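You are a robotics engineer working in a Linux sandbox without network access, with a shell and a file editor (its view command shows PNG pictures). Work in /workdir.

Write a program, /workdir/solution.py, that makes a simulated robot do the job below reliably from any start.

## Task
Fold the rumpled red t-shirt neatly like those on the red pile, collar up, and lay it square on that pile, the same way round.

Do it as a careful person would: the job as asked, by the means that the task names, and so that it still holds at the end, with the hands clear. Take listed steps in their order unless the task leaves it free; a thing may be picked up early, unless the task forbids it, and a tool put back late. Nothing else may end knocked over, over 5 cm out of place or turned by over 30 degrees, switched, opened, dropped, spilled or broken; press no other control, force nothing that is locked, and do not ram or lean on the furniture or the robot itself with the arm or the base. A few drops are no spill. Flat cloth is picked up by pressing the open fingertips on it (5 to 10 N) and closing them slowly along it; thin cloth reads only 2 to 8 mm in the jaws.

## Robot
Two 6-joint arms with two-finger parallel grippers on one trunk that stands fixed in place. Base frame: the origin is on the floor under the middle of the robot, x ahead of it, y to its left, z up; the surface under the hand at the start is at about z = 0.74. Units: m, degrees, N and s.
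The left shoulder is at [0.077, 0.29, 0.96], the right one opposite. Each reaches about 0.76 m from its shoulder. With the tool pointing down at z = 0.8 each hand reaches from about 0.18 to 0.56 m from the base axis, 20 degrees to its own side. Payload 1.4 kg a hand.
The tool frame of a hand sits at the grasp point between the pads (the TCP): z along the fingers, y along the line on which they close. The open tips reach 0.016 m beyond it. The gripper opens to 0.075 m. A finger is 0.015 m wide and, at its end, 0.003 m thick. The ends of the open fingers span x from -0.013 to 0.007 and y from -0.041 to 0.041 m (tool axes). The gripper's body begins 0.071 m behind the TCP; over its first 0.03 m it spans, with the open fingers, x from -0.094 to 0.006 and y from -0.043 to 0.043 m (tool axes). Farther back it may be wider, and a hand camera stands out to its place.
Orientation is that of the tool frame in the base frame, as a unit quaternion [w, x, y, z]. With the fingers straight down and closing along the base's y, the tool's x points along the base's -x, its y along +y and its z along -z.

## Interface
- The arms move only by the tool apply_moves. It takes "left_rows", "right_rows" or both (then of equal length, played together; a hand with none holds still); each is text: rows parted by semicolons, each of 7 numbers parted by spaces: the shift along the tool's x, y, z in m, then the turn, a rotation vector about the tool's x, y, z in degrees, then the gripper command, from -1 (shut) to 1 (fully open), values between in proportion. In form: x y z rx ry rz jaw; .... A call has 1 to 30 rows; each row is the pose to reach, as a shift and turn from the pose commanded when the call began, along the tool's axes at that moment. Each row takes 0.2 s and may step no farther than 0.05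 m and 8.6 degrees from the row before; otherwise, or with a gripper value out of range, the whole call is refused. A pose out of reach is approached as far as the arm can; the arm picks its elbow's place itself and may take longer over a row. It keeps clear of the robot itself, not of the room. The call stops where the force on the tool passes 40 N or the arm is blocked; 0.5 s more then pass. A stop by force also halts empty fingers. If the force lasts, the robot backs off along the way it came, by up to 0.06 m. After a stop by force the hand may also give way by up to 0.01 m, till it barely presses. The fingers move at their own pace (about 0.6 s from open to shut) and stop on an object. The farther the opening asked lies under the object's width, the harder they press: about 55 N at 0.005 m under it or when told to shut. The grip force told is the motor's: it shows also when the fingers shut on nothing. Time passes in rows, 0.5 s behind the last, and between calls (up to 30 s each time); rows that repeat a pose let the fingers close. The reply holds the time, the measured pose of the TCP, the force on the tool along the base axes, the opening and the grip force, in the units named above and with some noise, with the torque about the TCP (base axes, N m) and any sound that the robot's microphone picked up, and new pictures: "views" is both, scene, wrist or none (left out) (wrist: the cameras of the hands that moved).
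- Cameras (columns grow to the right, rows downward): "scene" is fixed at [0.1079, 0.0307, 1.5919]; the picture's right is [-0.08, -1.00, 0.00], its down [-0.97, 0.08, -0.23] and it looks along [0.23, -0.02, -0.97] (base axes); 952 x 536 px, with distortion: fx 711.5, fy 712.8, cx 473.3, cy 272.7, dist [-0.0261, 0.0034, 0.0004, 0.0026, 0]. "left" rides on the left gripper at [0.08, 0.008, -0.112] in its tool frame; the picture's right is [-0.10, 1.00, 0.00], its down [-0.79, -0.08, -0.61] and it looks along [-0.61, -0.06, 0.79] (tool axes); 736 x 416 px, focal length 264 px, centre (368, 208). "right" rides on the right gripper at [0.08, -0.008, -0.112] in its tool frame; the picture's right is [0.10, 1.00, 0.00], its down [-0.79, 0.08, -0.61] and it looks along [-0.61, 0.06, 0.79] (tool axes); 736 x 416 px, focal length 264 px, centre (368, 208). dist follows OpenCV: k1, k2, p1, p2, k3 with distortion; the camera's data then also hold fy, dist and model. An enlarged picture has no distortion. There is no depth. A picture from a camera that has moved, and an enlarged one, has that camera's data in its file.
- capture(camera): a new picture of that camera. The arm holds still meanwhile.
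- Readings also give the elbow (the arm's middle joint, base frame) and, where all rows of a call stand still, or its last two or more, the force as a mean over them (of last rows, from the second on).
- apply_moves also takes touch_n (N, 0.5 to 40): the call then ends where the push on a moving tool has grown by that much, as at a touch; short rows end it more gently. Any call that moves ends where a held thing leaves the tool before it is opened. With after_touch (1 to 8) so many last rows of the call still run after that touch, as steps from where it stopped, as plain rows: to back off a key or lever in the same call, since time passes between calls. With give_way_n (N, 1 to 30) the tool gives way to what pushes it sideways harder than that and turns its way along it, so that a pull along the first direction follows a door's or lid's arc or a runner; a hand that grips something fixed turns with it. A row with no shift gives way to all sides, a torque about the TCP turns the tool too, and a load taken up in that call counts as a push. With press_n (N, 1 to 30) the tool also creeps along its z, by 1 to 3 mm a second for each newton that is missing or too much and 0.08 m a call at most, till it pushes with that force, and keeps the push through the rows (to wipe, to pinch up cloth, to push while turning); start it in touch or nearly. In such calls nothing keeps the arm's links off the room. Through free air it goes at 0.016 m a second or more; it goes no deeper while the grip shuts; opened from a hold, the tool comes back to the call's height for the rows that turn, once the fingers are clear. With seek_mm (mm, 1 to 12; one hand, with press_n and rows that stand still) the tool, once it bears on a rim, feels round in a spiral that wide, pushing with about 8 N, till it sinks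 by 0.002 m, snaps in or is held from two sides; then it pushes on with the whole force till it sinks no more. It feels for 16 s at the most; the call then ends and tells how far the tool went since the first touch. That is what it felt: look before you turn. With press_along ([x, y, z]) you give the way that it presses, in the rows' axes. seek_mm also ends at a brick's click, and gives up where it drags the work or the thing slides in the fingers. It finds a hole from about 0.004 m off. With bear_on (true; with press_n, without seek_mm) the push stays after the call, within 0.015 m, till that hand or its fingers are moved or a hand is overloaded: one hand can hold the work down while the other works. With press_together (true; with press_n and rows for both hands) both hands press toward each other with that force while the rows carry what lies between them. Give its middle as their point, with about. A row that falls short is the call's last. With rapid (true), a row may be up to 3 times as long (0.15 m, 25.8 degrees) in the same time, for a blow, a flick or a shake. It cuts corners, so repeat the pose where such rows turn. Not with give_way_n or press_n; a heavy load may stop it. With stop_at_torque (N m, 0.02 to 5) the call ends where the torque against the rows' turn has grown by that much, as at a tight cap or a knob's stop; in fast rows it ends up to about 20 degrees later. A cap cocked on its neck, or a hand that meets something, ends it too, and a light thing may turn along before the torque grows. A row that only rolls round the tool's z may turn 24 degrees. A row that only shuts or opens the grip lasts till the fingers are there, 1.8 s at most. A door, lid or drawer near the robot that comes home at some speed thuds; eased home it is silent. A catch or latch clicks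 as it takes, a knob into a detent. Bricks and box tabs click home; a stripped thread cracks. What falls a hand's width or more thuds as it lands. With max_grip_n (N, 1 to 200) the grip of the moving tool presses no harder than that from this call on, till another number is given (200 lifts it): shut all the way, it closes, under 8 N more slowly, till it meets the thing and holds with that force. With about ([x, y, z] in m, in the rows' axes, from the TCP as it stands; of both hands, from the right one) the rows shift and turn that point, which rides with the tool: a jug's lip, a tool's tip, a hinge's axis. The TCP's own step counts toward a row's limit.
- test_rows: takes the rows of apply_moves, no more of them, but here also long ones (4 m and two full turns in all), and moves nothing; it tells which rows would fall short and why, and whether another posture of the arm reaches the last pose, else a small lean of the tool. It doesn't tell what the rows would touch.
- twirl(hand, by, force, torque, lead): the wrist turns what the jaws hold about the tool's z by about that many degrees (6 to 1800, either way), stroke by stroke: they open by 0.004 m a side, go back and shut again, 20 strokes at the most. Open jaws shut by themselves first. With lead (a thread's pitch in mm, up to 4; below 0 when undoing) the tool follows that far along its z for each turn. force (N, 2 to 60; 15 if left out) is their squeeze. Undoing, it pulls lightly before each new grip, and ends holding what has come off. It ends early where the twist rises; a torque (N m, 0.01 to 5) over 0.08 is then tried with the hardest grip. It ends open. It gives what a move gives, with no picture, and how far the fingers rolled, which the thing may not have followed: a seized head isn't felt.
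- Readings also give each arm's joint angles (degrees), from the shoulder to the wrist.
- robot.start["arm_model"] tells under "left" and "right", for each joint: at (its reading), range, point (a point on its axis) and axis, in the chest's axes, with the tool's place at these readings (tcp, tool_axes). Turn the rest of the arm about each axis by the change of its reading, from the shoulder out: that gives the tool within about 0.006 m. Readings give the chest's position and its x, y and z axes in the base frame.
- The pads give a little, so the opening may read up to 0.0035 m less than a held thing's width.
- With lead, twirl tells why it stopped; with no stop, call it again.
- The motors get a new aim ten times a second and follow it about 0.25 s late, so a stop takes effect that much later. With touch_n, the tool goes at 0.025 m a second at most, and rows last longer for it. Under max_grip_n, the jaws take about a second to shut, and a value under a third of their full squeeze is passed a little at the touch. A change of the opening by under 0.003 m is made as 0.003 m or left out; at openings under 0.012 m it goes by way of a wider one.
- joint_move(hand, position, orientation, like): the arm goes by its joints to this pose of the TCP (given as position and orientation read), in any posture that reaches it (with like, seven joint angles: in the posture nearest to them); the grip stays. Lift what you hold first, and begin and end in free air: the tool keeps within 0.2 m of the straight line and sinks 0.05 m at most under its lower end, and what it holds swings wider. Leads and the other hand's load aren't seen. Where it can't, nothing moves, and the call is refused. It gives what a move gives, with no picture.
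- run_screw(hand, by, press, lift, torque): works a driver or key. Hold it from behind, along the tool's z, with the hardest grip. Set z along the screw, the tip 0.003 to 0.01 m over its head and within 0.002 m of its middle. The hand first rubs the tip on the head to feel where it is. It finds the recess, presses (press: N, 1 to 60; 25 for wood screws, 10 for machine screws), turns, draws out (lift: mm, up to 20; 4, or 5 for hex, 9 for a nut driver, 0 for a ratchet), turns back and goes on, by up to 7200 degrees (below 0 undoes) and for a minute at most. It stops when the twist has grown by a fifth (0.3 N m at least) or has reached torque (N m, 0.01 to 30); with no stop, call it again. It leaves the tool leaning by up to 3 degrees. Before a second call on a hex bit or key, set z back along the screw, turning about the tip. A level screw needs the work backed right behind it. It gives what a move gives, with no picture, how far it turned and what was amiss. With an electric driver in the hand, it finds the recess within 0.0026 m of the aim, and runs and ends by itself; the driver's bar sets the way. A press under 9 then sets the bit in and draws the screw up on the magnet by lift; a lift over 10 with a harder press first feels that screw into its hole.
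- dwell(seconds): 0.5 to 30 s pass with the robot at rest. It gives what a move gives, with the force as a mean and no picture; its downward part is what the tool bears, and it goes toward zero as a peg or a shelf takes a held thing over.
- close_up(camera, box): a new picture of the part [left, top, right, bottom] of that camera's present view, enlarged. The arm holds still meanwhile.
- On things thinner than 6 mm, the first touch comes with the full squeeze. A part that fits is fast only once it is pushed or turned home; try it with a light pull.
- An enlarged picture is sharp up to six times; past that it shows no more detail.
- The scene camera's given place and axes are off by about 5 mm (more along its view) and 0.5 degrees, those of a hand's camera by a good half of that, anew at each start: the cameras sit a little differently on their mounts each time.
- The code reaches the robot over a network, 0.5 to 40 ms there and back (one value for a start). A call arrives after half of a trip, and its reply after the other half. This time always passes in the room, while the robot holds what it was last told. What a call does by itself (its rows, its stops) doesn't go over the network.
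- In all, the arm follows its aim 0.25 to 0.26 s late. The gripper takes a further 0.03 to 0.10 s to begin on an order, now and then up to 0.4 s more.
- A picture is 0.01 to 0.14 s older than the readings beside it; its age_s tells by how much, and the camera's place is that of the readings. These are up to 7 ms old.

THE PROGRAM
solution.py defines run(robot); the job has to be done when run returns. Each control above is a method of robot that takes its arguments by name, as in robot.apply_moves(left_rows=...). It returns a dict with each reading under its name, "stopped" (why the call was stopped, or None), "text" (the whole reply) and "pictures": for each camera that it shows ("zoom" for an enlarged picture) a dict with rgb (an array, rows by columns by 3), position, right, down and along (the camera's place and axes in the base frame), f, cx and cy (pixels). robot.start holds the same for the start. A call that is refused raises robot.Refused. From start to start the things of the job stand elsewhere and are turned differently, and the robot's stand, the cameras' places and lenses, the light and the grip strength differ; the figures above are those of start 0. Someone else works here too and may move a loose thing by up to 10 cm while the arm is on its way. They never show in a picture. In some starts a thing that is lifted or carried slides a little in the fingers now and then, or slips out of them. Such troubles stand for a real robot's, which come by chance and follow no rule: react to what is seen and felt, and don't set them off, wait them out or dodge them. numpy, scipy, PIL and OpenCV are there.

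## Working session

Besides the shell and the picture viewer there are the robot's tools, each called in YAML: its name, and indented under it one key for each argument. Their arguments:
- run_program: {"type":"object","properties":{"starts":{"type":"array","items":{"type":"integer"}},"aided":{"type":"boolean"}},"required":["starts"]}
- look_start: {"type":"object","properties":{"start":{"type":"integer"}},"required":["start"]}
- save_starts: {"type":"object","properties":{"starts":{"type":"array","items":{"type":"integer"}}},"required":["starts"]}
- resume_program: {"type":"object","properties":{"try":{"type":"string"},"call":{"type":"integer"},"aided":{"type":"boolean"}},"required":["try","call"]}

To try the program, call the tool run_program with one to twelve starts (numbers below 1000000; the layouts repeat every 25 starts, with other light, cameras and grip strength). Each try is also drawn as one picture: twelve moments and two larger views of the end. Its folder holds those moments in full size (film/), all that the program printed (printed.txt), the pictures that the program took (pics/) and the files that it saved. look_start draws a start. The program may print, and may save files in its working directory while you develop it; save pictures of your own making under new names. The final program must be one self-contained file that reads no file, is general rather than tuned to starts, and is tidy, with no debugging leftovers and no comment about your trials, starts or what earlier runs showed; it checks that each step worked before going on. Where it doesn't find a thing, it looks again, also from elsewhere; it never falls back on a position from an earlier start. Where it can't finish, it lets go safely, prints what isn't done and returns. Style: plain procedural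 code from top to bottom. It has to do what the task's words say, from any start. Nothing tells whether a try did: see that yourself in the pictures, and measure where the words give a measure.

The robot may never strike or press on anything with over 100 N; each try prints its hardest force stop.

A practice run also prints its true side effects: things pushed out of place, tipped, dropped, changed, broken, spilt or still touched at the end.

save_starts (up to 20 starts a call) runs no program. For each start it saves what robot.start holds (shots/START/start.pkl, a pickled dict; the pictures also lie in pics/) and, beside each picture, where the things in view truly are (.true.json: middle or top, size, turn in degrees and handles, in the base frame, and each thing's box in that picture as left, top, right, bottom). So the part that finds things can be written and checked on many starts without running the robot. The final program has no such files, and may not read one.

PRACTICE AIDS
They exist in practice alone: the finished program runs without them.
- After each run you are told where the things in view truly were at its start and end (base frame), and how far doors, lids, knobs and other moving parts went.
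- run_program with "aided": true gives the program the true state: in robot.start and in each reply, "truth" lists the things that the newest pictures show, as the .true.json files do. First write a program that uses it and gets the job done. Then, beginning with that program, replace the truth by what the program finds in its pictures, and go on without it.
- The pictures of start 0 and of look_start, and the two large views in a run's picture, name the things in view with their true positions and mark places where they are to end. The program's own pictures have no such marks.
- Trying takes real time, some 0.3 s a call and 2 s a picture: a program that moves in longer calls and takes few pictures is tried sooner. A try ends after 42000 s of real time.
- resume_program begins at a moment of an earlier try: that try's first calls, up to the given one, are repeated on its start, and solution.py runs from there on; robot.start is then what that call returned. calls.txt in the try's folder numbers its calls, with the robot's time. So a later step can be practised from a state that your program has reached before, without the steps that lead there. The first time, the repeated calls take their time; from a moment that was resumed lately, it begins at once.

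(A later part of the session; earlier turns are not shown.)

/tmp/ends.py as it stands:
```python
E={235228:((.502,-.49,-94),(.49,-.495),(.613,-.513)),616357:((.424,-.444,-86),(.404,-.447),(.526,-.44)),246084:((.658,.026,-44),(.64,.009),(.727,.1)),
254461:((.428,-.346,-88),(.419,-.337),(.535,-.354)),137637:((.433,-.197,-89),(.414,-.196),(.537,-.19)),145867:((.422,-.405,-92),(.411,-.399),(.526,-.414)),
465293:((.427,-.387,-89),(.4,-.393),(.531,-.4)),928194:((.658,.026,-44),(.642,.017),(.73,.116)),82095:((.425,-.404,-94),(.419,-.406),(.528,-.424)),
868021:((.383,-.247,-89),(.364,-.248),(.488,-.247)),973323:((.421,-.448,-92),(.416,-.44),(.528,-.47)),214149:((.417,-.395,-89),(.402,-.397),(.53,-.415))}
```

run_program:
  starts: [329075,912776,878577,653153,658904,160380,856406,462958,428113,955789,829615,978572]

```text
start 329075: the program ran to its end; ended at 148 s after 96 calls; force stops 0; side effects: none; picture: runs/071_start329075/film.png
truly, at the start (base frame, m): red t-shirt middle [0.372, 0.009, 0.762], its own corners (two of the hem, then the upper outer ends) [[0.334, -0.031, 0.743], [0.374, 0.016, 0.742], [0.426, -0.036, 0.741], [0.289, 0.1, 0.741]], the middle of its top edge [0.402, 0.059, 0.742], 22% lying open; folded red t-shirt middle [0.333, -0.297, 0.771], turned -89.0 degrees; folded red t-shirt middle [0.344, -0.304, 0.75], turned -91.0 degrees
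truly, at the end (base frame, m): red t-shirt middle [0.323, -0.29, 0.797], its own corners (two of the hem, then the upper outer ends) [[0.409, -0.275, 0.786], [0.388, -0.324, 0.786], [0.379, -0.229, 0.803], [0.391, -0.302, 0.785]], the middle of its top edge [0.442, -0.283, 0.783], 24% lying open; bolt pack middle [0.23, -0.547, 0.748], turned -83.0 degrees; flat card box right front ear middle [0.191, -0.72, 0.741], turned to -0.0 degrees (shut 90.0, open 0.0); fuse pack middle [0.305, -0.547, 0.748], turned -95.0 degrees; flat card box inner wall middle [0.31, -0.657, 0.741], turned to -0.0 degrees (shut 90.0, open 0.0); flat card box wall top middle [0.31, -0.688, 0.741], turned to -0.0 degrees (shut 90.0, open 0.0); flat card box front wall middle [0.31, -0.719, 0.741], turned to -0.0 degrees (shut 90.0, open 0.0); balancer pack middle [0.385, -0.547, 0.749], turned -86.0 degrees; flat card box right side middle [0.191, -0.82, 0.741], turned to -0.0 degrees (shut 90.0, open 0.0); flat card box middle [0.31, -0.82, 0.741], turned -180.0 degrees; folded red t-shirt middle [0.333, -0.297, 0.771], turned -89.0 degrees; flat card box left front ear middle [0.429, -0.72, 0.741], turned to -0.0 degrees (shut 90.0, open 0.0); folded red t-shirt middle [0.344, -0.304, 0.75], turned -91.0 degrees; flat card box right back ear middle [0.191, -0.92, 0.741], turned to 0.0 degrees (shut 90.0, open 0.0); flat card box left side middle [0.429, -0.82, 0.741], turned to -0.0 degrees (shut 90.0, open 0.0); flat card box back wall middle [0.31, -0.922, 0.741], turned to -0.0 degrees (shut 90.0, open 0.0)
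truly, parts that move: flat card box right front ear turns from 90 (shut) to 0 (open) degrees: -0 at the start, -0 to -0 on the way, -0 at the end; flat card box inner wall turns from 90 (shut) to 0 (open) degrees: -0 at the start, -0 to -0 on the way, -0 at the end; flat card box wall top turns from 90 (shut) to 0 (open) degrees: -0 at the start, -0 to -0 on the way, -0 at the end; flat card box front wall turns from 90 (shut) to 0 (open) degrees: -0 at the start, -0 to -0 on the way, -0 at the end; flat card box right side turns from 90 (shut) to 0 (open) degrees: -0 at the start, -0 to -0 on the way, -0 at the end; flat card box left front ear turns from 90 (shut) to 0 (open) degrees: -0 at the start, -0 to -0 on the way, -0 at the end; flat card box right back ear turns from 90 (shut) to 0 (open) degrees: 0 at the start, 0 to 0 on the way, 0 at the end; flat card box left side turns from 90 (shut) to 0 (open) degrees: -0 at the start, -0 to -0 on the way, -0 at the end
The shirt lies on the pile, off by 60% of what is allowed.
Done: the shirt lies folded on the pile.

start 912776: the program ran to its end; ended at 141 s after 92 calls; force stops 0; side effects: none; picture: runs/071_start912776/film.png
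truly, at the start (base frame, m): red t-shirt middle [0.349, 0.043, 0.762], its own corners (two of the hem, then the upper outer ends) [[0.296, 0.026, 0.743], [0.354, 0.048, 0.742], [0.373, -0.023, 0.741], [0.321, 0.163, 0.741]], the middle of its top edge [0.4, 0.071, 0.742], 22% lying open; folded red t-shirt middle [0.383, -0.247, 0.771], turned -89.0 degrees; folded red t-shirt middle [0.394, -0.254, 0.75], turned -91.0 degrees; bolt pack middle [0.28, -0.497, 0.748], turned -83.0 degrees; fuse pack middle [0.355, -0.497, 0.748], turned -95.0 degrees
truly, at the end (base frame, m): red t-shirt middle [0.377, -0.236, 0.796], its own corners (two of the hem, then the upper outer ends) [[0.462, -0.208, 0.802], [0.449, -0.289, 0.789], [0.443, -0.194, 0.807], [0.443, -0.244, 0.787]], the middle of its top edge [0.492, -0.237, 0.783], 27% lying open; bolt pack middle [0.28, -0.497, 0.748], turned -83.0 degrees; flat card box right front ear middle [0.241, -0.67, 0.741], turned to -0.0 degrees (shut 90.0, open 0.0); fuse pack middle [0.355, -0.497, 0.748], turned -95.0 degrees; flat card box inner wall middle [0.36, -0.607, 0.741], turned to -0.0 degrees (shut 90.0, open 0.0); flat card box wall top middle [0.36, -0.638, 0.741], turned to -0.0 degrees (shut 90.0, open 0.0); flat card box right side middle [0.241, -0.77, 0.741], turned to -0.0 degrees (shut 90.0, open 0.0); flat card box front wall middle [0.36, -0.669, 0.741], turned to -0.0 degrees (shut 90.0, open 0.0); balancer pack middle [0.435, -0.497, 0.749], turned -86.0 degrees; flat card box middle [0.36, -0.77, 0.741], turned -180.0 degrees; flat card box right back ear middle [0.241, -0.87, 0.741], turned to 0.0 degrees (shut 90.0, open 0.0); flat card box back wall middle [0.36, -0.872, 0.741], turned to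 -0.0 degrees (shut 90.0, open 0.0); folded red t-shirt middle [0.383, -0.247, 0.771], turned -89.0 degrees; folded red t-shirt middle [0.394, -0.254, 0.75], turned -91.0 degrees
truly, parts that move: flat card box inner wall turns from 90 (shut) to 0 (open) degrees: -0 at the start, -0 to -0 on the way, -0 at the end; flat card box wall top turns from 90 (shut) to 0 (open) degrees: -0 at the start, -0 to -0 on the way, -0 at the end; flat card box front wall turns from 90 (shut) to 0 (open) degrees: -0 at the start, -0 to -0 on the way, -0 at the end; flat card box left front ear turns from 90 (shut) to 0 (open) degrees: -0 at the start, -0 to -0 on the way, -0 at the end; flat card box right front ear turns from 90 (shut) to 0 (open) degrees: -0 at the start, -0 to -0 on the way, -0 at the end; flat card box right side turns from 90 (shut) to 0 (open) degrees: -0 at the start, -0 to -0 on the way, -0 at the end; flat card box right back ear turns from 90 (shut) to 0 (open) degrees: 0 at the start, 0 to 0 on the way, 0 at the end; flat card box back wall turns from 90 (shut) to 0 (open) degrees: -0 at the start, -0 to -0 on the way, -0 at the end
The shirt lies on the pile, off by 56% of what is allowed.
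Done: the shirt lies folded on the pile.

start 878577: the program ran to its end; ended at 152 s after 100 calls; force stops 0; side effects: none; picture: runs/071_start878577/film.png
truly, at the start (base frame, m): red t-shirt middle [0.359, 0.036, 0.762], its own corners (two of the hem, then the upper outer ends) [[0.311, 0.007, 0.743], [0.362, 0.042, 0.742], [0.399, -0.022, 0.741], [0.302, 0.145, 0.742]], the middle of its top edge [0.4, 0.076, 0.742], 22% lying open; folded red t-shirt middle [0.383, -0.247, 0.771], turned -89.0 degrees; folded red t-shirt middle [0.394, -0.254, 0.75], turned -91.0 degrees
truly, at the end (base frame, m): red t-shirt middle [0.367, -0.237, 0.798], its own corners (two of the hem, then the upper outer ends) [[0.441, -0.194, 0.786], [0.416, -0.288, 0.787], [0.447, -0.2, 0.803], [0.414, -0.21, 0.786]], the middle of its top edge [0.485, -0.241, 0.783], 27% lying open; flat card box right front ear middle [0.241, -0.67, 0.741], turned to -0.0 degrees (shut 90.0, open 0.0); bolt pack middle [0.28, -0.497, 0.748], turned -83.0 degrees; fuse pack middle [0.355, -0.497, 0.748], turned -95.0 degrees; flat card box inner wall middle [0.36, -0.607, 0.741], turned to -0.0 degrees (shut 90.0, open 0.0); flat card box right side middle [0.241, -0.77, 0.741], turned to -0.0 degrees (shut 90.0, open 0.0); flat card box wall top middle [0.36, -0.638, 0.741], turned to -0.0 degrees (shut 90.0, open 0.0); flat card box front wall middle [0.36, -0.669, 0.741], turned to -0.0 degrees (shut 90.0, open 0.0); balancer pack middle [0.435, -0.497, 0.749], turned -86.0 degrees; flat card box middle [0.36, -0.77, 0.741], turned -180.0 degrees; flat card box right back ear middle [0.241, -0.87, 0.741], turned to 0.0 degrees (shut 90.0, open 0.0); flat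 card box back wall middle [0.36, -0.872, 0.741], turned to -0.0 degrees (shut 90.0, open 0.0); folded red t-shirt middle [0.383, -0.247, 0.771], turned -89.0 degrees
truly, parts that move: flat card box inner wall turns from 90 (shut) to 0 (open) degrees: -0 at the start, -0 to -0 on the way, -0 at the end; flat card box wall top turns from 90 (shut) to 0 (open) degrees: -0 at the start, -0 to -0 on the way, -0 at the end; flat card box right front ear turns from 90 (shut) to 0 (open) degrees: -0 at the start, -0 to -0 on the way, -0 at the end; flat card box front wall turns from 90 (shut) to 0 (open) degrees: -0 at the start, -0 to -0 on the way, -0 at the end; flat card box left front ear turns from 90 (shut) to 0 (open) degrees: -0 at the start, -0 to -0 on the way, -0 at the end; flat card box right side turns from 90 (shut) to 0 (open) degrees: -0 at the start, -0 to -0 on the way, -0 at the end; flat card box right back ear turns from 90 (shut) to 0 (open) degrees: 0 at the start, 0 to 0 on the way, 0 at the end; flat card box back wall turns from 90 (shut) to 0 (open) degrees: -0 at the start, -0 to -0 on the way, -0 at the end
The shirt lies on the pile, off by 55% of what is allowed.
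Done: the shirt lies folded on the pile.

start 653153: the program ran to its end; ended at 185 s after 111 calls; force stops 0; side effects: none; picture: runs/071_start653153/film.png
truly, at the start (base frame, m): red t-shirt middle [0.511, -0.226, 0.762], its own corners (two of the hem, then the upper outer ends) [[0.456, -0.231, 0.743], [0.517, -0.222, 0.742], [0.521, -0.296, 0.741], [0.509, -0.103, 0.741]], the middle of its top edge [0.566, -0.209, 0.742], 22% lying open; folded red t-shirt middle [0.483, -0.497, 0.771], turned -89.0 degrees; folded red t-shirt middle [0.494, -0.504, 0.75], turned -91.0 degrees
truly, at the end (base frame, m): red t-shirt middle [0.479, -0.503, 0.796], its own corners (two of the hem, then the upper outer ends) [[0.579, -0.462, 0.783], [0.536, -0.537, 0.785], [0.549, -0.479, 0.788], [0.54, -0.556, 0.802]], the middle of its top edge [0.598, -0.514, 0.783], 27% lying open; bolt pack middle [0.38, -0.747, 0.748], turned -83.0 degrees; folded red t-shirt middle [0.488, -0.503, 0.771], turned -94.0 degrees; folded red t-shirt middle [0.501, -0.498, 0.75], turned -91.0 degrees
truly, parts that move: flat card box inner wall turns from 90 (shut) to 0 (open) degrees: -0 at the start, -0 to -0 on the way, -0 at the end; flat card box wall top turns from 90 (shut) to 0 (open) degrees: -0 at the start, -0 to -0 on the way, -0 at the end; flat card box front wall turns from 90 (shut) to 0 (open) degrees: -0 at the start, -0 to -0 on the way, -0 at the end
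The shirt lies on the pile, off by 64% of what is allowed.
Done: the shirt lies folded on the pile.

start 658904: the program ran to its end; ended at 139 s after 87 calls; force stops 0; side effects: none; picture: runs/071_start658904/film.png
truly, at the start (base frame, m): red t-shirt middle [0.395, -0.185, 0.762], its own corners (two of the hem, then the upper outer ends) [[0.348, -0.215, 0.743], [0.398, -0.179, 0.742], [0.436, -0.242, 0.741], [0.336, -0.077, 0.742]], the middle of its top edge [0.436, -0.144, 0.742], 22% lying open; folded red t-shirt middle [0.433, -0.447, 0.771], turned -89.0 degrees; folded red t-shirt middle [0.444, -0.454, 0.75], turned -91.0 degrees
truly, at the end (base frame, m): red t-shirt middle [0.428, -0.442, 0.797], its own corners (two of the hem, then the upper outer ends) [[0.508, -0.423, 0.787], [0.507, -0.509, 0.789], [0.476, -0.455, 0.79], [0.486, -0.503, 0.803]], the middle of its top edge [0.54, -0.441, 0.783], 25% lying open; bolt pack middle [0.33, -0.697, 0.748], turned -83.0 degrees; fuse pack middle [0.405, -0.697, 0.748], turned -95.0 degrees; folded red t-shirt middle [0.436, -0.45, 0.771], turned -92.0 degrees; folded red t-shirt middle [0.447, -0.46, 0.75], turned -94.0 degrees; flat card box right front ear middle [0.291, -0.87, 0.741], turned to -0.0 degrees (shut 90.0, open 0.0); flat card box inner wall middle [0.41, -0.807, 0.741], turned to -0.0 degrees (shut 90.0, open 0.0); balancer pack middle [0.485, -0.697, 0.749], turned -86.0 degrees; flat card box wall top middle [0.41, -0.838, 0.741], turned to -0.0 degrees (shut 90.0, open 0.0)
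truly, parts that move: flat card box inner wall turns from 90 (shut) to 0 (open) degrees: -0 at the start, -0 to -0 on the way, -0 at the end; flat card box right front ear turns from 90 (shut) to 0 (open) degrees: -0 at the start, -0 to -0 on the way, -0 at the end; flat card box wall top turns from 90 (shut) to 0 (open) degrees: -0 at the start, -0 to -0 on the way, -0 at the end
The shirt lies on the pile, off by 53% of what is allowed.
Done: the shirt lies folded on the pile.

start 160380: the program ran to its end; ended at 1007 s after 663 calls; force stops 0; side effects: none; picture: runs/071_start160380/film.png
truly, at the start (base frame, m): red t-shirt middle [0.491, -0.148, 0.762], its own corners (two of the hem, then the upper outer ends) [[0.446, -0.181, 0.743], [0.494, -0.141, 0.742], [0.536, -0.202, 0.741], [0.424, -0.044, 0.742]], the middle of its top edge [0.529, -0.104, 0.742], 22% lying open; folded red t-shirt middle [0.433, -0.397, 0.771], turned -89.0 degrees; folded red t-shirt middle [0.444, -0.404, 0.75], turned -91.0 degrees
truly, at the end (base frame, m): red t-shirt middle [0.418, -0.401, 0.796], its own corners (two of the hem, then the upper outer ends) [[0.507, -0.351, 0.789], [0.479, -0.444, 0.788], [0.51, -0.413, 0.783], [0.474, -0.438, 0.801]], the middle of its top edge [0.534, -0.37, 0.785], 29% lying open; bolt pack middle [0.33, -0.647, 0.748], turned -83.0 degrees; flat card box right front ear middle [0.291, -0.82, 0.741], turned to -0.0 degrees (shut 90.0, open 0.0); fuse pack middle [0.405, -0.647, 0.748], turned -95.0 degrees; flat card box inner wall middle [0.41, -0.757, 0.741], turned to -0.0 degrees (shut 90.0, open 0.0); flat card box wall top middle [0.41, -0.788, 0.741], turned to -0.0 degrees (shut 90.0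, open 0.0); folded red t-shirt middle [0.433, -0.401, 0.771], turned -87.0 degrees; balancer pack middle [0.485, -0.647, 0.749], turned -86.0 degrees; flat card box front wall middle [0.41, -0.819, 0.741], turned to -0.0 degrees (shut 90.0, open 0.0); flat card box right side middle [0.291, -0.92, 0.741], turned to -0.0 degrees (shut 90.0, open 0.0); folded red t-shirt middle [0.446, -0.403, 0.75], turned -88.0 degrees
truly, parts that move: flat card box inner wall turns from 90 (shut) to 0 (open) degrees: -0 at the start, -0 to -0 on the way, -0 at the end; flat card box right front ear turns from 90 (shut) to 0 (open) degrees: -0 at the start, -0 to -0 on the way, -0 at the end; flat card box right side turns from 90 (shut) to 0 (open) degrees: -0 at the start, -0 to -0 on the way, -0 at the end; flat card box wall top turns from 90 (shut) to 0 (open) degrees: -0 at the start, -0 to -0 on the way, -0 at the end; flat card box front wall turns from 90 (shut) to 0 (open) degrees: -0 at the start, -0 to -0 on the way, -0 at the end
The shirt lies on the pile, off by 132% of what is allowed.
The shirt lies on the pile, off by 101% of what is allowed.
The shirt lies on the pile, off by 87% of what is allowed.
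The shirt lies on the pile, off by 115% of what is allowed.
The shirt lies on the pile, off by 95% of what is allowed.
The shirt lies on the pile, off by 65% of what is allowed.
Done: the shirt lies folded on the pile.

start 856406: the program ran to its end; ended at 156 s after 102 calls; force stops 0; side effects: none; picture: runs/071_start856406/film.png
truly, at the start (base frame, m): red t-shirt middle [0.376, -0.019, 0.762], its own corners (two of the hem, then the upper outer ends) [[0.321, -0.027, 0.743], [0.381, -0.015, 0.742], [0.39, -0.088, 0.741], [0.366, 0.103, 0.742]], the middle of its top edge [0.43, 0.001, 0.742], 22% lying open; folded red t-shirt middle [0.333, -0.297, 0.771], turned -89.0 degrees; folded red t-shirt middle [0.344, -0.304, 0.75], turned -91.0 degrees
truly, at the end (base frame, m): red t-shirt middle [0.317, -0.292, 0.796], its own corners (two of the hem, then the upper outer ends) [[0.406, -0.189, 0.799], [0.377, -0.345, 0.792], [0.388, -0.24, 0.798], [0.349, -0.324, 0.787]], the middle of its top edge [0.432, -0.303, 0.783], 30% lying open; bolt pack middle [0.23, -0.547, 0.748], turned -83.0 degrees; flat card box right front ear middle [0.191, -0.72, 0.741], turned to -0.0 degrees (shut 90.0, open 0.0); fuse pack middle [0.305, -0.547, 0.748], turned -95.0 degrees; flat card box inner wall middle [0.31, -0.657, 0.741], turned to -0.0 degrees (shut 90.0, open 0.0); flat card box wall top middle [0.31, -0.688, 0.741], turned to -0.0 degrees (shut 90.0, open 0.0); flat card box front wall middle [0.31, -0.719, 0.741], turned to -0.0 degrees (shut 90.0, open 0.0); balancer pack middle [0.385, -0.547, 0.749], turned -86.0 degrees; flat card box right side middle [0.191, -0.82, 0.741], turned to -0.0 degrees (shut 90.0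, open 0.0); flat card box middle [0.31, -0.82, 0.741], turned -180.0 degrees; folded red t-shirt middle [0.331, -0.297, 0.771], turned -88.0 degrees; flat card box left front ear middle [0.429, -0.72, 0.741], turned to -0.0 degrees (shut 90.0, open 0.0); folded red t-shirt middle [0.342, -0.304, 0.75], turned -91.0 degrees; flat card box right back ear middle [0.191, -0.92, 0.741], turned to 0.0 degrees (shut 90.0, open 0.0); flat card box left side middle [0.429, -0.82, 0.741], turned to -0.0 degrees (shut 90.0, open 0.0); flat card box back wall middle [0.31, -0.922, 0.741], turned to -0.0 degrees (shut 90.0, open 0.0)
truly, parts that move: flat card box inner wall turns from 90 (shut) to 0 (open) degrees: -0 at the start, -0 to -0 on the way, -0 at the end; flat card box front wall turns from 90 (shut) to 0 (open) degrees: -0 at the start, -0 to -0 on the way, -0 at the end; flat card box right front ear turns from 90 (shut) to 0 (open) degrees: -0 at the start, -0 to -0 on the way, -0 at the end; flat card box wall top turns from 90 (shut) to 0 (open) degrees: -0 at the start, -0 to -0 on the way, -0 at the end; flat card box right side turns from 90 (shut) to 0 (open) degrees: -0 at the start, -0 to -0 on the way, -0 at the end; flat card box left front ear turns from 90 (shut) to 0 (open) degrees: -0 at the start, -0 to -0 on the way, -0 at the end; flat card box right back ear turns from 90 (shut) to 0 (open) degrees: 0 at the start, 0 to 0 on the way, 0 at the end; flat card box left side turns from 90 (shut) to 0 (open) degrees: -0 at the start, -0 to -0 on the way, -0 at the end
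The shirt lies on the pile, off by 66% of what is allowed.
Done: the shirt lies folded on the pile.

start 462958: the program ran to its end; ended at 179 s after 112 calls; force stops 0; side effects: none; picture: runs/071_start462958/film.png
truly, at the start (base frame, m): red t-shirt middle [0.408, -0.215, 0.762], its own corners (two of the hem, then the upper outer ends) [[0.353, -0.227, 0.743], [0.413, -0.211, 0.742], [0.426, -0.283, 0.741], [0.389, -0.094, 0.741]], the middle of its top edge [0.46, -0.191, 0.742], 22% lying open; folded red t-shirt middle [0.433, -0.497, 0.771], turned -89.0 degrees; folded red t-shirt middle [0.444, -0.504, 0.75], turned -91.0 degrees
truly, at the end (base frame, m): red t-shirt middle [0.416, -0.489, 0.795], its own corners (two of the hem, then the upper outer ends) [[0.485, -0.453, 0.79], [0.492, -0.496, 0.787], [0.488, -0.461, 0.789], [0.49, -0.528, 0.801]], the middle of its top edge [0.533, -0.494, 0.783], 27% lying open; bolt pack middle [0.33, -0.747, 0.748], turned -83.0 degrees; folded red t-shirt middle [0.434, -0.499, 0.771], turned -91.0 degrees; folded red t-shirt middle [0.445, -0.505, 0.75], turned -93.0 degrees; fuse pack middle [0.405, -0.747, 0.748], turned -95.0 degrees; flat card box right front ear middle [0.291, -0.92, 0.741], turned to -0.0 degrees (shut 90.0, open 0.0); flat card box inner wall middle [0.41, -0.857, 0.741], turned to -0.0 degrees (shut 90.0, open 0.0)
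truly, parts that move: flat card box inner wall turns from 90 (shut) to 0 (open) degrees: -0 at the start, -0 to -0 on the way, -0 at the end; flat card box right front ear turns from 90 (shut) to 0 (open) degrees: -0 at the start, -0 to -0 on the way, -0 at the end
The shirt lies on the pile, off by 71% of what is allowed.
Done: the shirt lies folded on the pile.

start 428113: the program ran to its end; ended at 661 s after 450 calls; force stops 0; side effects: none; picture: runs/071_start428113/film.png
truly, at the start (base frame, m): red t-shirt middle [0.331, 0.148, 0.762], its own corners (two of the hem, then the upper outer ends) [[0.281, 0.123, 0.743], [0.335, 0.154, 0.742], [0.366, 0.087, 0.741], [0.284, 0.261, 0.742]], the middle of its top edge [0.376, 0.184, 0.742], 22% lying open; folded red t-shirt middle [0.333, -0.197, 0.771], turned -89.0 degrees; folded red t-shirt middle [0.344, -0.204, 0.75], turned -91.0 degrees
truly, at the end (base frame, m): red t-shirt middle [0.33, -0.192, 0.795], its own corners (two of the hem, then the upper outer ends) [[0.43, -0.122, 0.788], [0.405, -0.248, 0.785], [0.404, -0.144, 0.796], [0.376, -0.231, 0.795]], the middle of its top edge [0.444, -0.187, 0.784], 28% lying open; flat card box right front ear middle [0.191, -0.62, 0.741], turned to -0.0 degrees (shut 90.0, open 0.0); flat card box right side middle [0.191, -0.72, 0.741], turned to -0.0 degrees (shut 90.0, open 0.0); bolt pack middle [0.23, -0.447, 0.748], turned -83.0 degrees; flat card box wall top middle [0.31, -0.588, 0.741], turned to -0.0 degrees (shut 90.0, open 0.0); flat card box front wall middle [0.31, -0.619, 0.741], turned to -0.0 degrees (shut 90.0, open 0.0); flat card box inner wall middle [0.31, -0.557, 0.741], turned to -0.0 degrees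 (shut 90.0, open 0.0); fuse pack middle [0.305, -0.447, 0.748], turned -95.0 degrees; flat card box middle [0.31, -0.72, 0.741], turned -180.0 degrees; flat card box right back ear middle [0.191, -0.82, 0.741], turned to 0.0 degrees (shut 90.0, open 0.0); balancer pack middle [0.385, -0.447, 0.749], turned -86.0 degrees; flat card box back wall middle [0.31, -0.822, 0.741], turned to -0.0 degrees (shut 90.0, open 0.0); flat card box left front ear middle [0.429, -0.62, 0.741], turned to -0.0 degrees (shut 90.0, open 0.0); flat card box left side middle [0.429, -0.72, 0.741], turned to -0.0 degrees (shut 90.0, open 0.0); flat card box right lid wing middle [0.202, -0.922, 0.741], turned to 0.0 degrees (shut 90.0, open 0.0); flat card box left back ear middle [0.429, -0.82, 0.741], turned to 0.0 degrees (shut 90.0, open 0.0)
truly, parts that move: flat card box right front ear turns from 90 (shut) to 0 (open) degrees: -0 at the start, -0 to -0 on the way, -0 at the end; flat card box right side turns from 90 (shut) to 0 (open) degrees: -0 at the start, -0 to -0 on the way, -0 at the end; flat card box wall top turns from 90 (shut) to 0 (open) degrees: -0 at the start, -0 to -0 on the way, -0 at the end; flat card box front wall turns from 90 (shut) to 0 (open) degrees: -0 at the start, -0 to -0 on the way, -0 at the end; flat card box inner wall turns from 90 (shut) to 0 (open) degrees: -0 at the start, -0 to -0 on the way, -0 at the end; flat card box left front ear turns from 90 (shut) to 0 (open) degrees: -0 at the start, -0 to -0 on the way, -0 at the end; flat card box left side turns from 90 (shut) to 0 (open) degrees: -0 at the start, -0 to -0 on the way, -0 at the end; flat card box right back ear turns from 90 (shut) to 0 (open) degrees: 0 at the start, 0 to 0 on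 the way, 0 at the end
The shirt lies on the pile, off by 145% of what is allowed.
The shirt lies on the pile, off by 172% of what is allowed.
The shirt lies on the pile, off by 74% of what is allowed.
Done: the shirt lies folded on the pile.

start 955789: the program ran to its end; ended at 1859 s after 1165 calls; force stops 3, the hardest at 40 N; side effects: none; picture: runs/071_start955789/film.png
truly, at the start (base frame, m): red t-shirt middle [0.464, 0.276, 0.762], its own corners (two of the hem, then the upper outer ends) [[0.437, 0.227, 0.743], [0.463, 0.284, 0.742], [0.527, 0.246, 0.741], [0.359, 0.342, 0.741]], the middle of its top edge [0.479, 0.332, 0.742], 22% lying open; folded red t-shirt middle [0.658, 0.026, 0.771], turned -44.0 degrees; folded red t-shirt middle [0.671, 0.028, 0.75], turned -46.0 degrees
truly, at the end (base frame, m): red t-shirt middle [0.44, 0.253, 0.748], its own corners (two of the hem, then the upper outer ends) [[0.255, 0.387, 0.747], [0.244, 0.176, 0.743], [0.489, 0.044, 0.744], [0.523, 0.432, 0.752]], the middle of its top edge [0.623, 0.228, 0.742], 73% lying open
truly, parts that move: flat card box inner wall turns from 90 (shut) to 0 (open) degrees: -0 at the start, -0 to -0 on the way, -0 at the end; flat card box wall top turns from 90 (shut) to 0 (open) degrees: -0 at the start, -0 to -0 on the way, -0 at the end; flat card box front wall turns from 90 (shut) to 0 (open) degrees: -0 at the start, -0 to -0 on the way, -0 at the end; flat card box right front ear turns from 90 (shut) to 0 (open) degrees: -0 at the start, -0 to -0 on the way, -0 at the end
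Not done: the shirt is not folded and lies on the table.

start 829615: the program ran to its end; ended at 348 s after 222 calls; force stops 0; side effects: none; picture: runs/071_start829615/film.png
truly, at the start (base frame, m): red t-shirt middle [0.371, -0.077, 0.762], its own corners (two of the hem, then the upper outer ends) [[0.325, -0.109, 0.743], [0.374, -0.07, 0.742], [0.415, -0.131, 0.741], [0.306, 0.028, 0.741]], the middle of its top edge [0.409, -0.033, 0.742], 22% lying open; folded red t-shirt middle [0.383, -0.347, 0.771], turned -89.0 degrees; folded red t-shirt middle [0.394, -0.354, 0.75], turned -91.0 degrees; fuse pack middle [0.355, -0.597, 0.748], turned -95.0 degrees; bolt pack middle [0.28, -0.597, 0.748], turned -83.0 degrees
truly, at the end (base frame, m): red t-shirt middle [0.364, -0.36, 0.799], its own corners (two of the hem, then the upper outer ends) [[0.409, -0.347, 0.787], [0.427, -0.411, 0.786], [0.4, -0.39, 0.799], [0.438, -0.408, 0.81]], the middle of its top edge [0.469, -0.402, 0.783], 25% lying open; bolt pack middle [0.28, -0.597, 0.748], turned -83.0 degrees; fuse pack middle [0.355, -0.597, 0.748], turned -95.0 degrees; flat card box right front ear middle [0.241, -0.77, 0.741], turned to -0.0 degrees (shut 90.0, open 0.0); flat card box inner wall middle [0.36, -0.707, 0.741], turned to -0.0 degrees (shut 90.0, open 0.0); flat card box wall top middle [0.36, -0.738, 0.741], turned to -0.0 degrees (shut 90.0, open 0.0); balancer pack middle [0.435, -0.597, 0.749], turned -86.0 degrees; flat card box front wall middle [0.36, -0.769, 0.741], turned to -0.0 degrees (shut 90.0, open 0.0); flat card box right side middle [0.241, -0.87, 0.741], turned to -0.0 degrees (shut 90.0, open 0.0); folded red t-shirt middle [0.38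, -0.346, 0.771], turned -89.0 degrees; folded red t-shirt middle [0.391, -0.354, 0.75], turned -91.0 degrees; flat card box middle [0.36, -0.87, 0.741], turned -180.0 degrees
truly, parts that move: flat card box inner wall turns from 90 (shut) to 0 (open) degrees: -0 at the start, -0 to -0 on the way, -0 at the end; flat card box left front ear turns from 90 (shut) to 0 (open) degrees: -0 at the start, -0 to -0 on the way, -0 at the end; flat card box wall top turns from 90 (shut) to 0 (open) degrees: -0 at the start, -0 to -0 on the way, -0 at the end; flat card box front wall turns from 90 (shut) to 0 (open) degrees: -0 at the start, -0 to -0 on the way, -0 at the end; flat card box right front ear turns from 90 (shut) to 0 (open) degrees: -0 at the start, -0 to -0 on the way, -0 at the end; flat card box right side turns from 90 (shut) to 0 (open) degrees: -0 at the start, -0 to -0 on the way, -0 at the end
The shirt lies on the pile, off by 92% of what is allowed.
The shirt lies on the pile, off by 52% of what is allowed.
Done: the shirt lies folded on the pile.

start 978572: the program ran to its end; ended at 161 s after 106 calls; force stops 0; side effects: none; picture: runs/071_start978572/film.png
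truly, at the start (base frame, m): red t-shirt middle [0.375, 0.265, 0.762], its own corners (two of the hem, then the upper outer ends) [[0.354, 0.214, 0.743], [0.374, 0.272, 0.742], [0.441, 0.243, 0.741], [0.264, 0.319, 0.741]], the middle of its top edge [0.384, 0.322, 0.742], 22% lying open; folded red t-shirt middle [0.587, 0.026, 0.771], turned -44.0 degrees; folded red t-shirt middle [0.6, 0.028, 0.75], turned -46.0 degrees
truly, at the end (base frame, m): red t-shirt middle [0.58, 0.017, 0.796], its own corners (two of the hem, then the upper outer ends) [[0.597, 0.121, 0.789], [0.663, 0.013, 0.787], [0.621, 0.091, 0.789], [0.625, 0.016, 0.788]], the middle of its top edge [0.658, 0.117, 0.783], 31% lying open
truly, parts that move: flat card box inner wall turns from 90 (shut) to 0 (open) degrees: -0 at the start, -0 to -0 on the way, -0 at the end; flat card box wall top turns from 90 (shut) to 0 (open) degrees: -0 at the start, -0 to -0 on the way, -0 at the end; flat card box front wall turns from 90 (shut) to 0 (open) degrees: -0 at the start, -0 to -0 on the way, -0 at the end; flat card box left front ear turns from 90 (shut) to 0 (open) degrees: -0 at the start, -0 to -0 on the way, -0 at the end
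The shirt lies on the pile, off by 62% of what is allowed.
Done: the shirt lies folded on the pile.
```

```bash
cd /workdir && cat >> /tmp/ends.py <<'EOF'
E.update({329075:((.333,-.297,-89),(.323,-.29),(.442,-.283)),912776:((.383,-.247,-89),(.377,-.236),(.492,-.237)),878577:((.383,-.247,-89),(.367,-.237),(.485,-.241)),
653153:((.488,-.503,-94),(.479,-.503),(.598,-.514)),658904:((.436,-.45,-92),(.428,-.442),(.54,-.441)),160380:((.433,-.401,-87),(.418,-.401),(.534,-.37)),
856406:((.331,-.297,-88),(.317,-.292),(.432,-.303)),462958:((.434,-.499,-91),(.416,-.489),(.533,-.494)),428113:((.333,-.197,-89),(.33,-.192),(.444,-.187)),
955789:((.658,.026,-44),(.44,.253),(.623,.228)),829615:((.38,-.346,-89),(.364,-.36),(.469,-.402)),978572:((.587,.026,-44),(.58,.017),(.658,.117))})
EOF
python3 dev/fin2.py '071_*'; python3 dev/rej.py '071_*'; cmp solution.py /tmp/solution_071.py; cat dev/seq.py dev/fin.py
```

```text
329075 0 21 size [220 173] low [-112  -84] high [108  89] out 3 neck [76  8] hull [-62  13] miss 15 [101 100] 0.6
912776 1 30 size [220 198] low [-111  -91] high [109 107] out 8 neck [81 -2] hull [-65   6] miss 13 [100 100] 0.53
878577 2 19 size [222 189] low [-117  -91] high [109  98] out 8 neck [68 -9] hull [-59  12] miss 13 [99 98] 0.55
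653153 3 33 size [222 192] low [-116  -97] high [107  95] out 7 neck [82  6] hull [-61   6] miss 7 [104 103] 0.55
658904 4 27 size [223 183] low [-116  -86] high [107  97] out 3 neck [77 14] hull [-64  15] miss 13 [94 98] 0.53
160380 5 26 size [219 205] low [-126 -106] high [101  99] out 17 neck [76 10] hull [-65  18] miss 17 [108 105] 1.11
160380 5 24 size [214 196] low [-122 -101] high [99 95] out 12 neck [76  6] hull [-61  12] miss 15 [108 105] 0.8
160380 5 24 size [222 201] low [-120 -101] high [107  99] out 6 neck [79 15] hull [-61  17] miss 16 [108 106] 0.63
856406 6 34 size [217 203] low [-116  -96] high [101 107] out 9 neck [68 -8] hull [-72   1] miss 15 [102 100] 0.6
462958 8 34 size [218 186] low [-120  -83] high [100 103] out 7 neck [76 16] hull [-64  11] miss 14 [101 100] 0.57
428113 13 28 size [218 204] low [-115  -99] high [105 105] out 22 neck [77 -4] hull [-60  17] miss 16 [100  99] 1.43
428113 13 29 size [225 220] low [-114 -114] high [114 106] out 24 neck [78  4] hull [-58   7] miss 32 [100 100] 1.62
428113 13 28 size [225 201] low [-113 -101] high [115 100] out 11 neck [77  5] hull [-56  10] miss 13 [99 99] 0.73
inf
inf
955789 no pile
955789 no pile
inf
955789 no pile
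955789 no pile
829615 15 16 size [227 188] low [-117  -99] high [115  89] out 13 neck [ 82 -25] hull [-58  -1] miss 20 [102 100] 0.87
829615 15 16 size [223 189] low [-115 -103] high [111  86] out 5 neck [ 78 -21] hull [-58  -1] miss 13 [102 102] 0.51
978572 22 17 size [224 203] low [-113 -104] high [116  99] out 3 neck [82 10] hull [-54   8] miss 15 [110 108] 0.59
"""seq.py run: all scene pictures of a run from above"""
import sys; sys.path.insert(0,'/workdir/dev')
from u import *
run=glob.glob(f'/workdir/runs/{sys.argv[1]}')[0]; W=int(sys.argv[3]); y=eval(sys.argv[4]); x=eval(sys.argv[5])
ims=[]
for f in sorted(glob.glob(f'{run}/pics/*scene.png'),key=lambda f:int(os.path.basename(f).split('_')[0]))[2:]:
    im=top(load(f),x=x,y=y,res=(y[1]-y[0])/W,grid=False); cv2.putText(im,os.path.basename(f)[:3],(2,14),0,0.5,(0,255,0),1); ims.append(im)
print(len(ims)); tile(ims,int(sys.argv[2]),'/workdir/pics/a.png')
"""fin.py glob: bare pile / end by the wrist camera / end by the scene camera in the true pile's frame (truth in /tmp/ends.py)"""
import sys,glob,os; sys.path.insert(0,'/workdir'); sys.path.insert(0,'/workdir/dev'); sys.path.insert(0,'/tmp')
import numpy as np, cv2, solution as S, u
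from ends import E
def top(p,fr,z,n=300):
    g=np.stack(np.meshgrid((n/2-np.arange(n))*.001,(n/2-np.arange(n))*.001,indexing='ij'),-1)
    c,r,_=S.project(p,np.dstack([S.out_of(fr,g),np.full((n,n),S.TABLE+z)]))
    return cv2.remap(p['rgb'],c.astype(np.float32),r.astype(np.float32),cv2.INTER_CUBIC)[...,::-1].copy()
T=[]
for d in sorted(glob.glob(f'/workdir/runs/{sys.argv[1]}'),key=lambda s:int(s.split('start')[1])%25):
    n=int(d.split('start')[1]); P,mid,neck=map(np.array,E[n][:3]); P=P+[0,0,90]
    R=[u.load(f) for f in sorted(glob.glob(d+'/pics/*right.png'))[-12:]]; after=R[-1]
    before=[r for r in R[:-1] if np.linalg.norm(r['position']-after['position'])<0.015][-1]
    sc=u.load(sorted(glob.glob(d+'/pics/*scene.png'))[-1]); end=cv2.imread(sorted(glob.glob(d+'/film/*.png'))[-1])[20:380,:,::-1]
    sc['rgb']=cv2.resize(end,sc['rgb'].shape[1::-1],interpolation=cv2.INTER_CUBIC)
    rg,gg,bl=np.moveaxis(np.log(cv2.GaussianBlur(before['rgb'].astype(np.float32),(0,0),1)+4),-1,0)
    kinds=np.where(bl-gg>0.03,S.BLUE,np.where(rg-gg-0.55*(gg-bl)>0.3,S.RED,S.OTHER)).astype(np.uint8); ch=S.from_above(before,kinds,.042)
    F=next(S.ahead_of(b,.08) for b,k in (S.find_print(ch,p) for p in S.patches(ch==S.RED,0.012)) if k>0.6 and b[1]<0.1+(P[2]<30)*-0.2)
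    print(n,n%25,'middle',(S.into(P,mid)*1000).round(),'neck',(S.into(P,neck)*1000).round())
    for p,z,fr in ((before,.042,F),(after,.055,F),(sc,.055,P)):
        im=top(p,fr,z); cv2.rectangle(im,(150-94,150-114),(150+94,150+114),(0,255,0),1); cv2.rectangle(im,(150-119,150-139),(150+119,150+139),(255,255,0),1)
        cv2.putText(im,f'{n} L{n%25}',(2,10),0,0.45,(255,0,0),1); T.append(im)
u.tile(T,6,'/workdir/pics/a.png')
```

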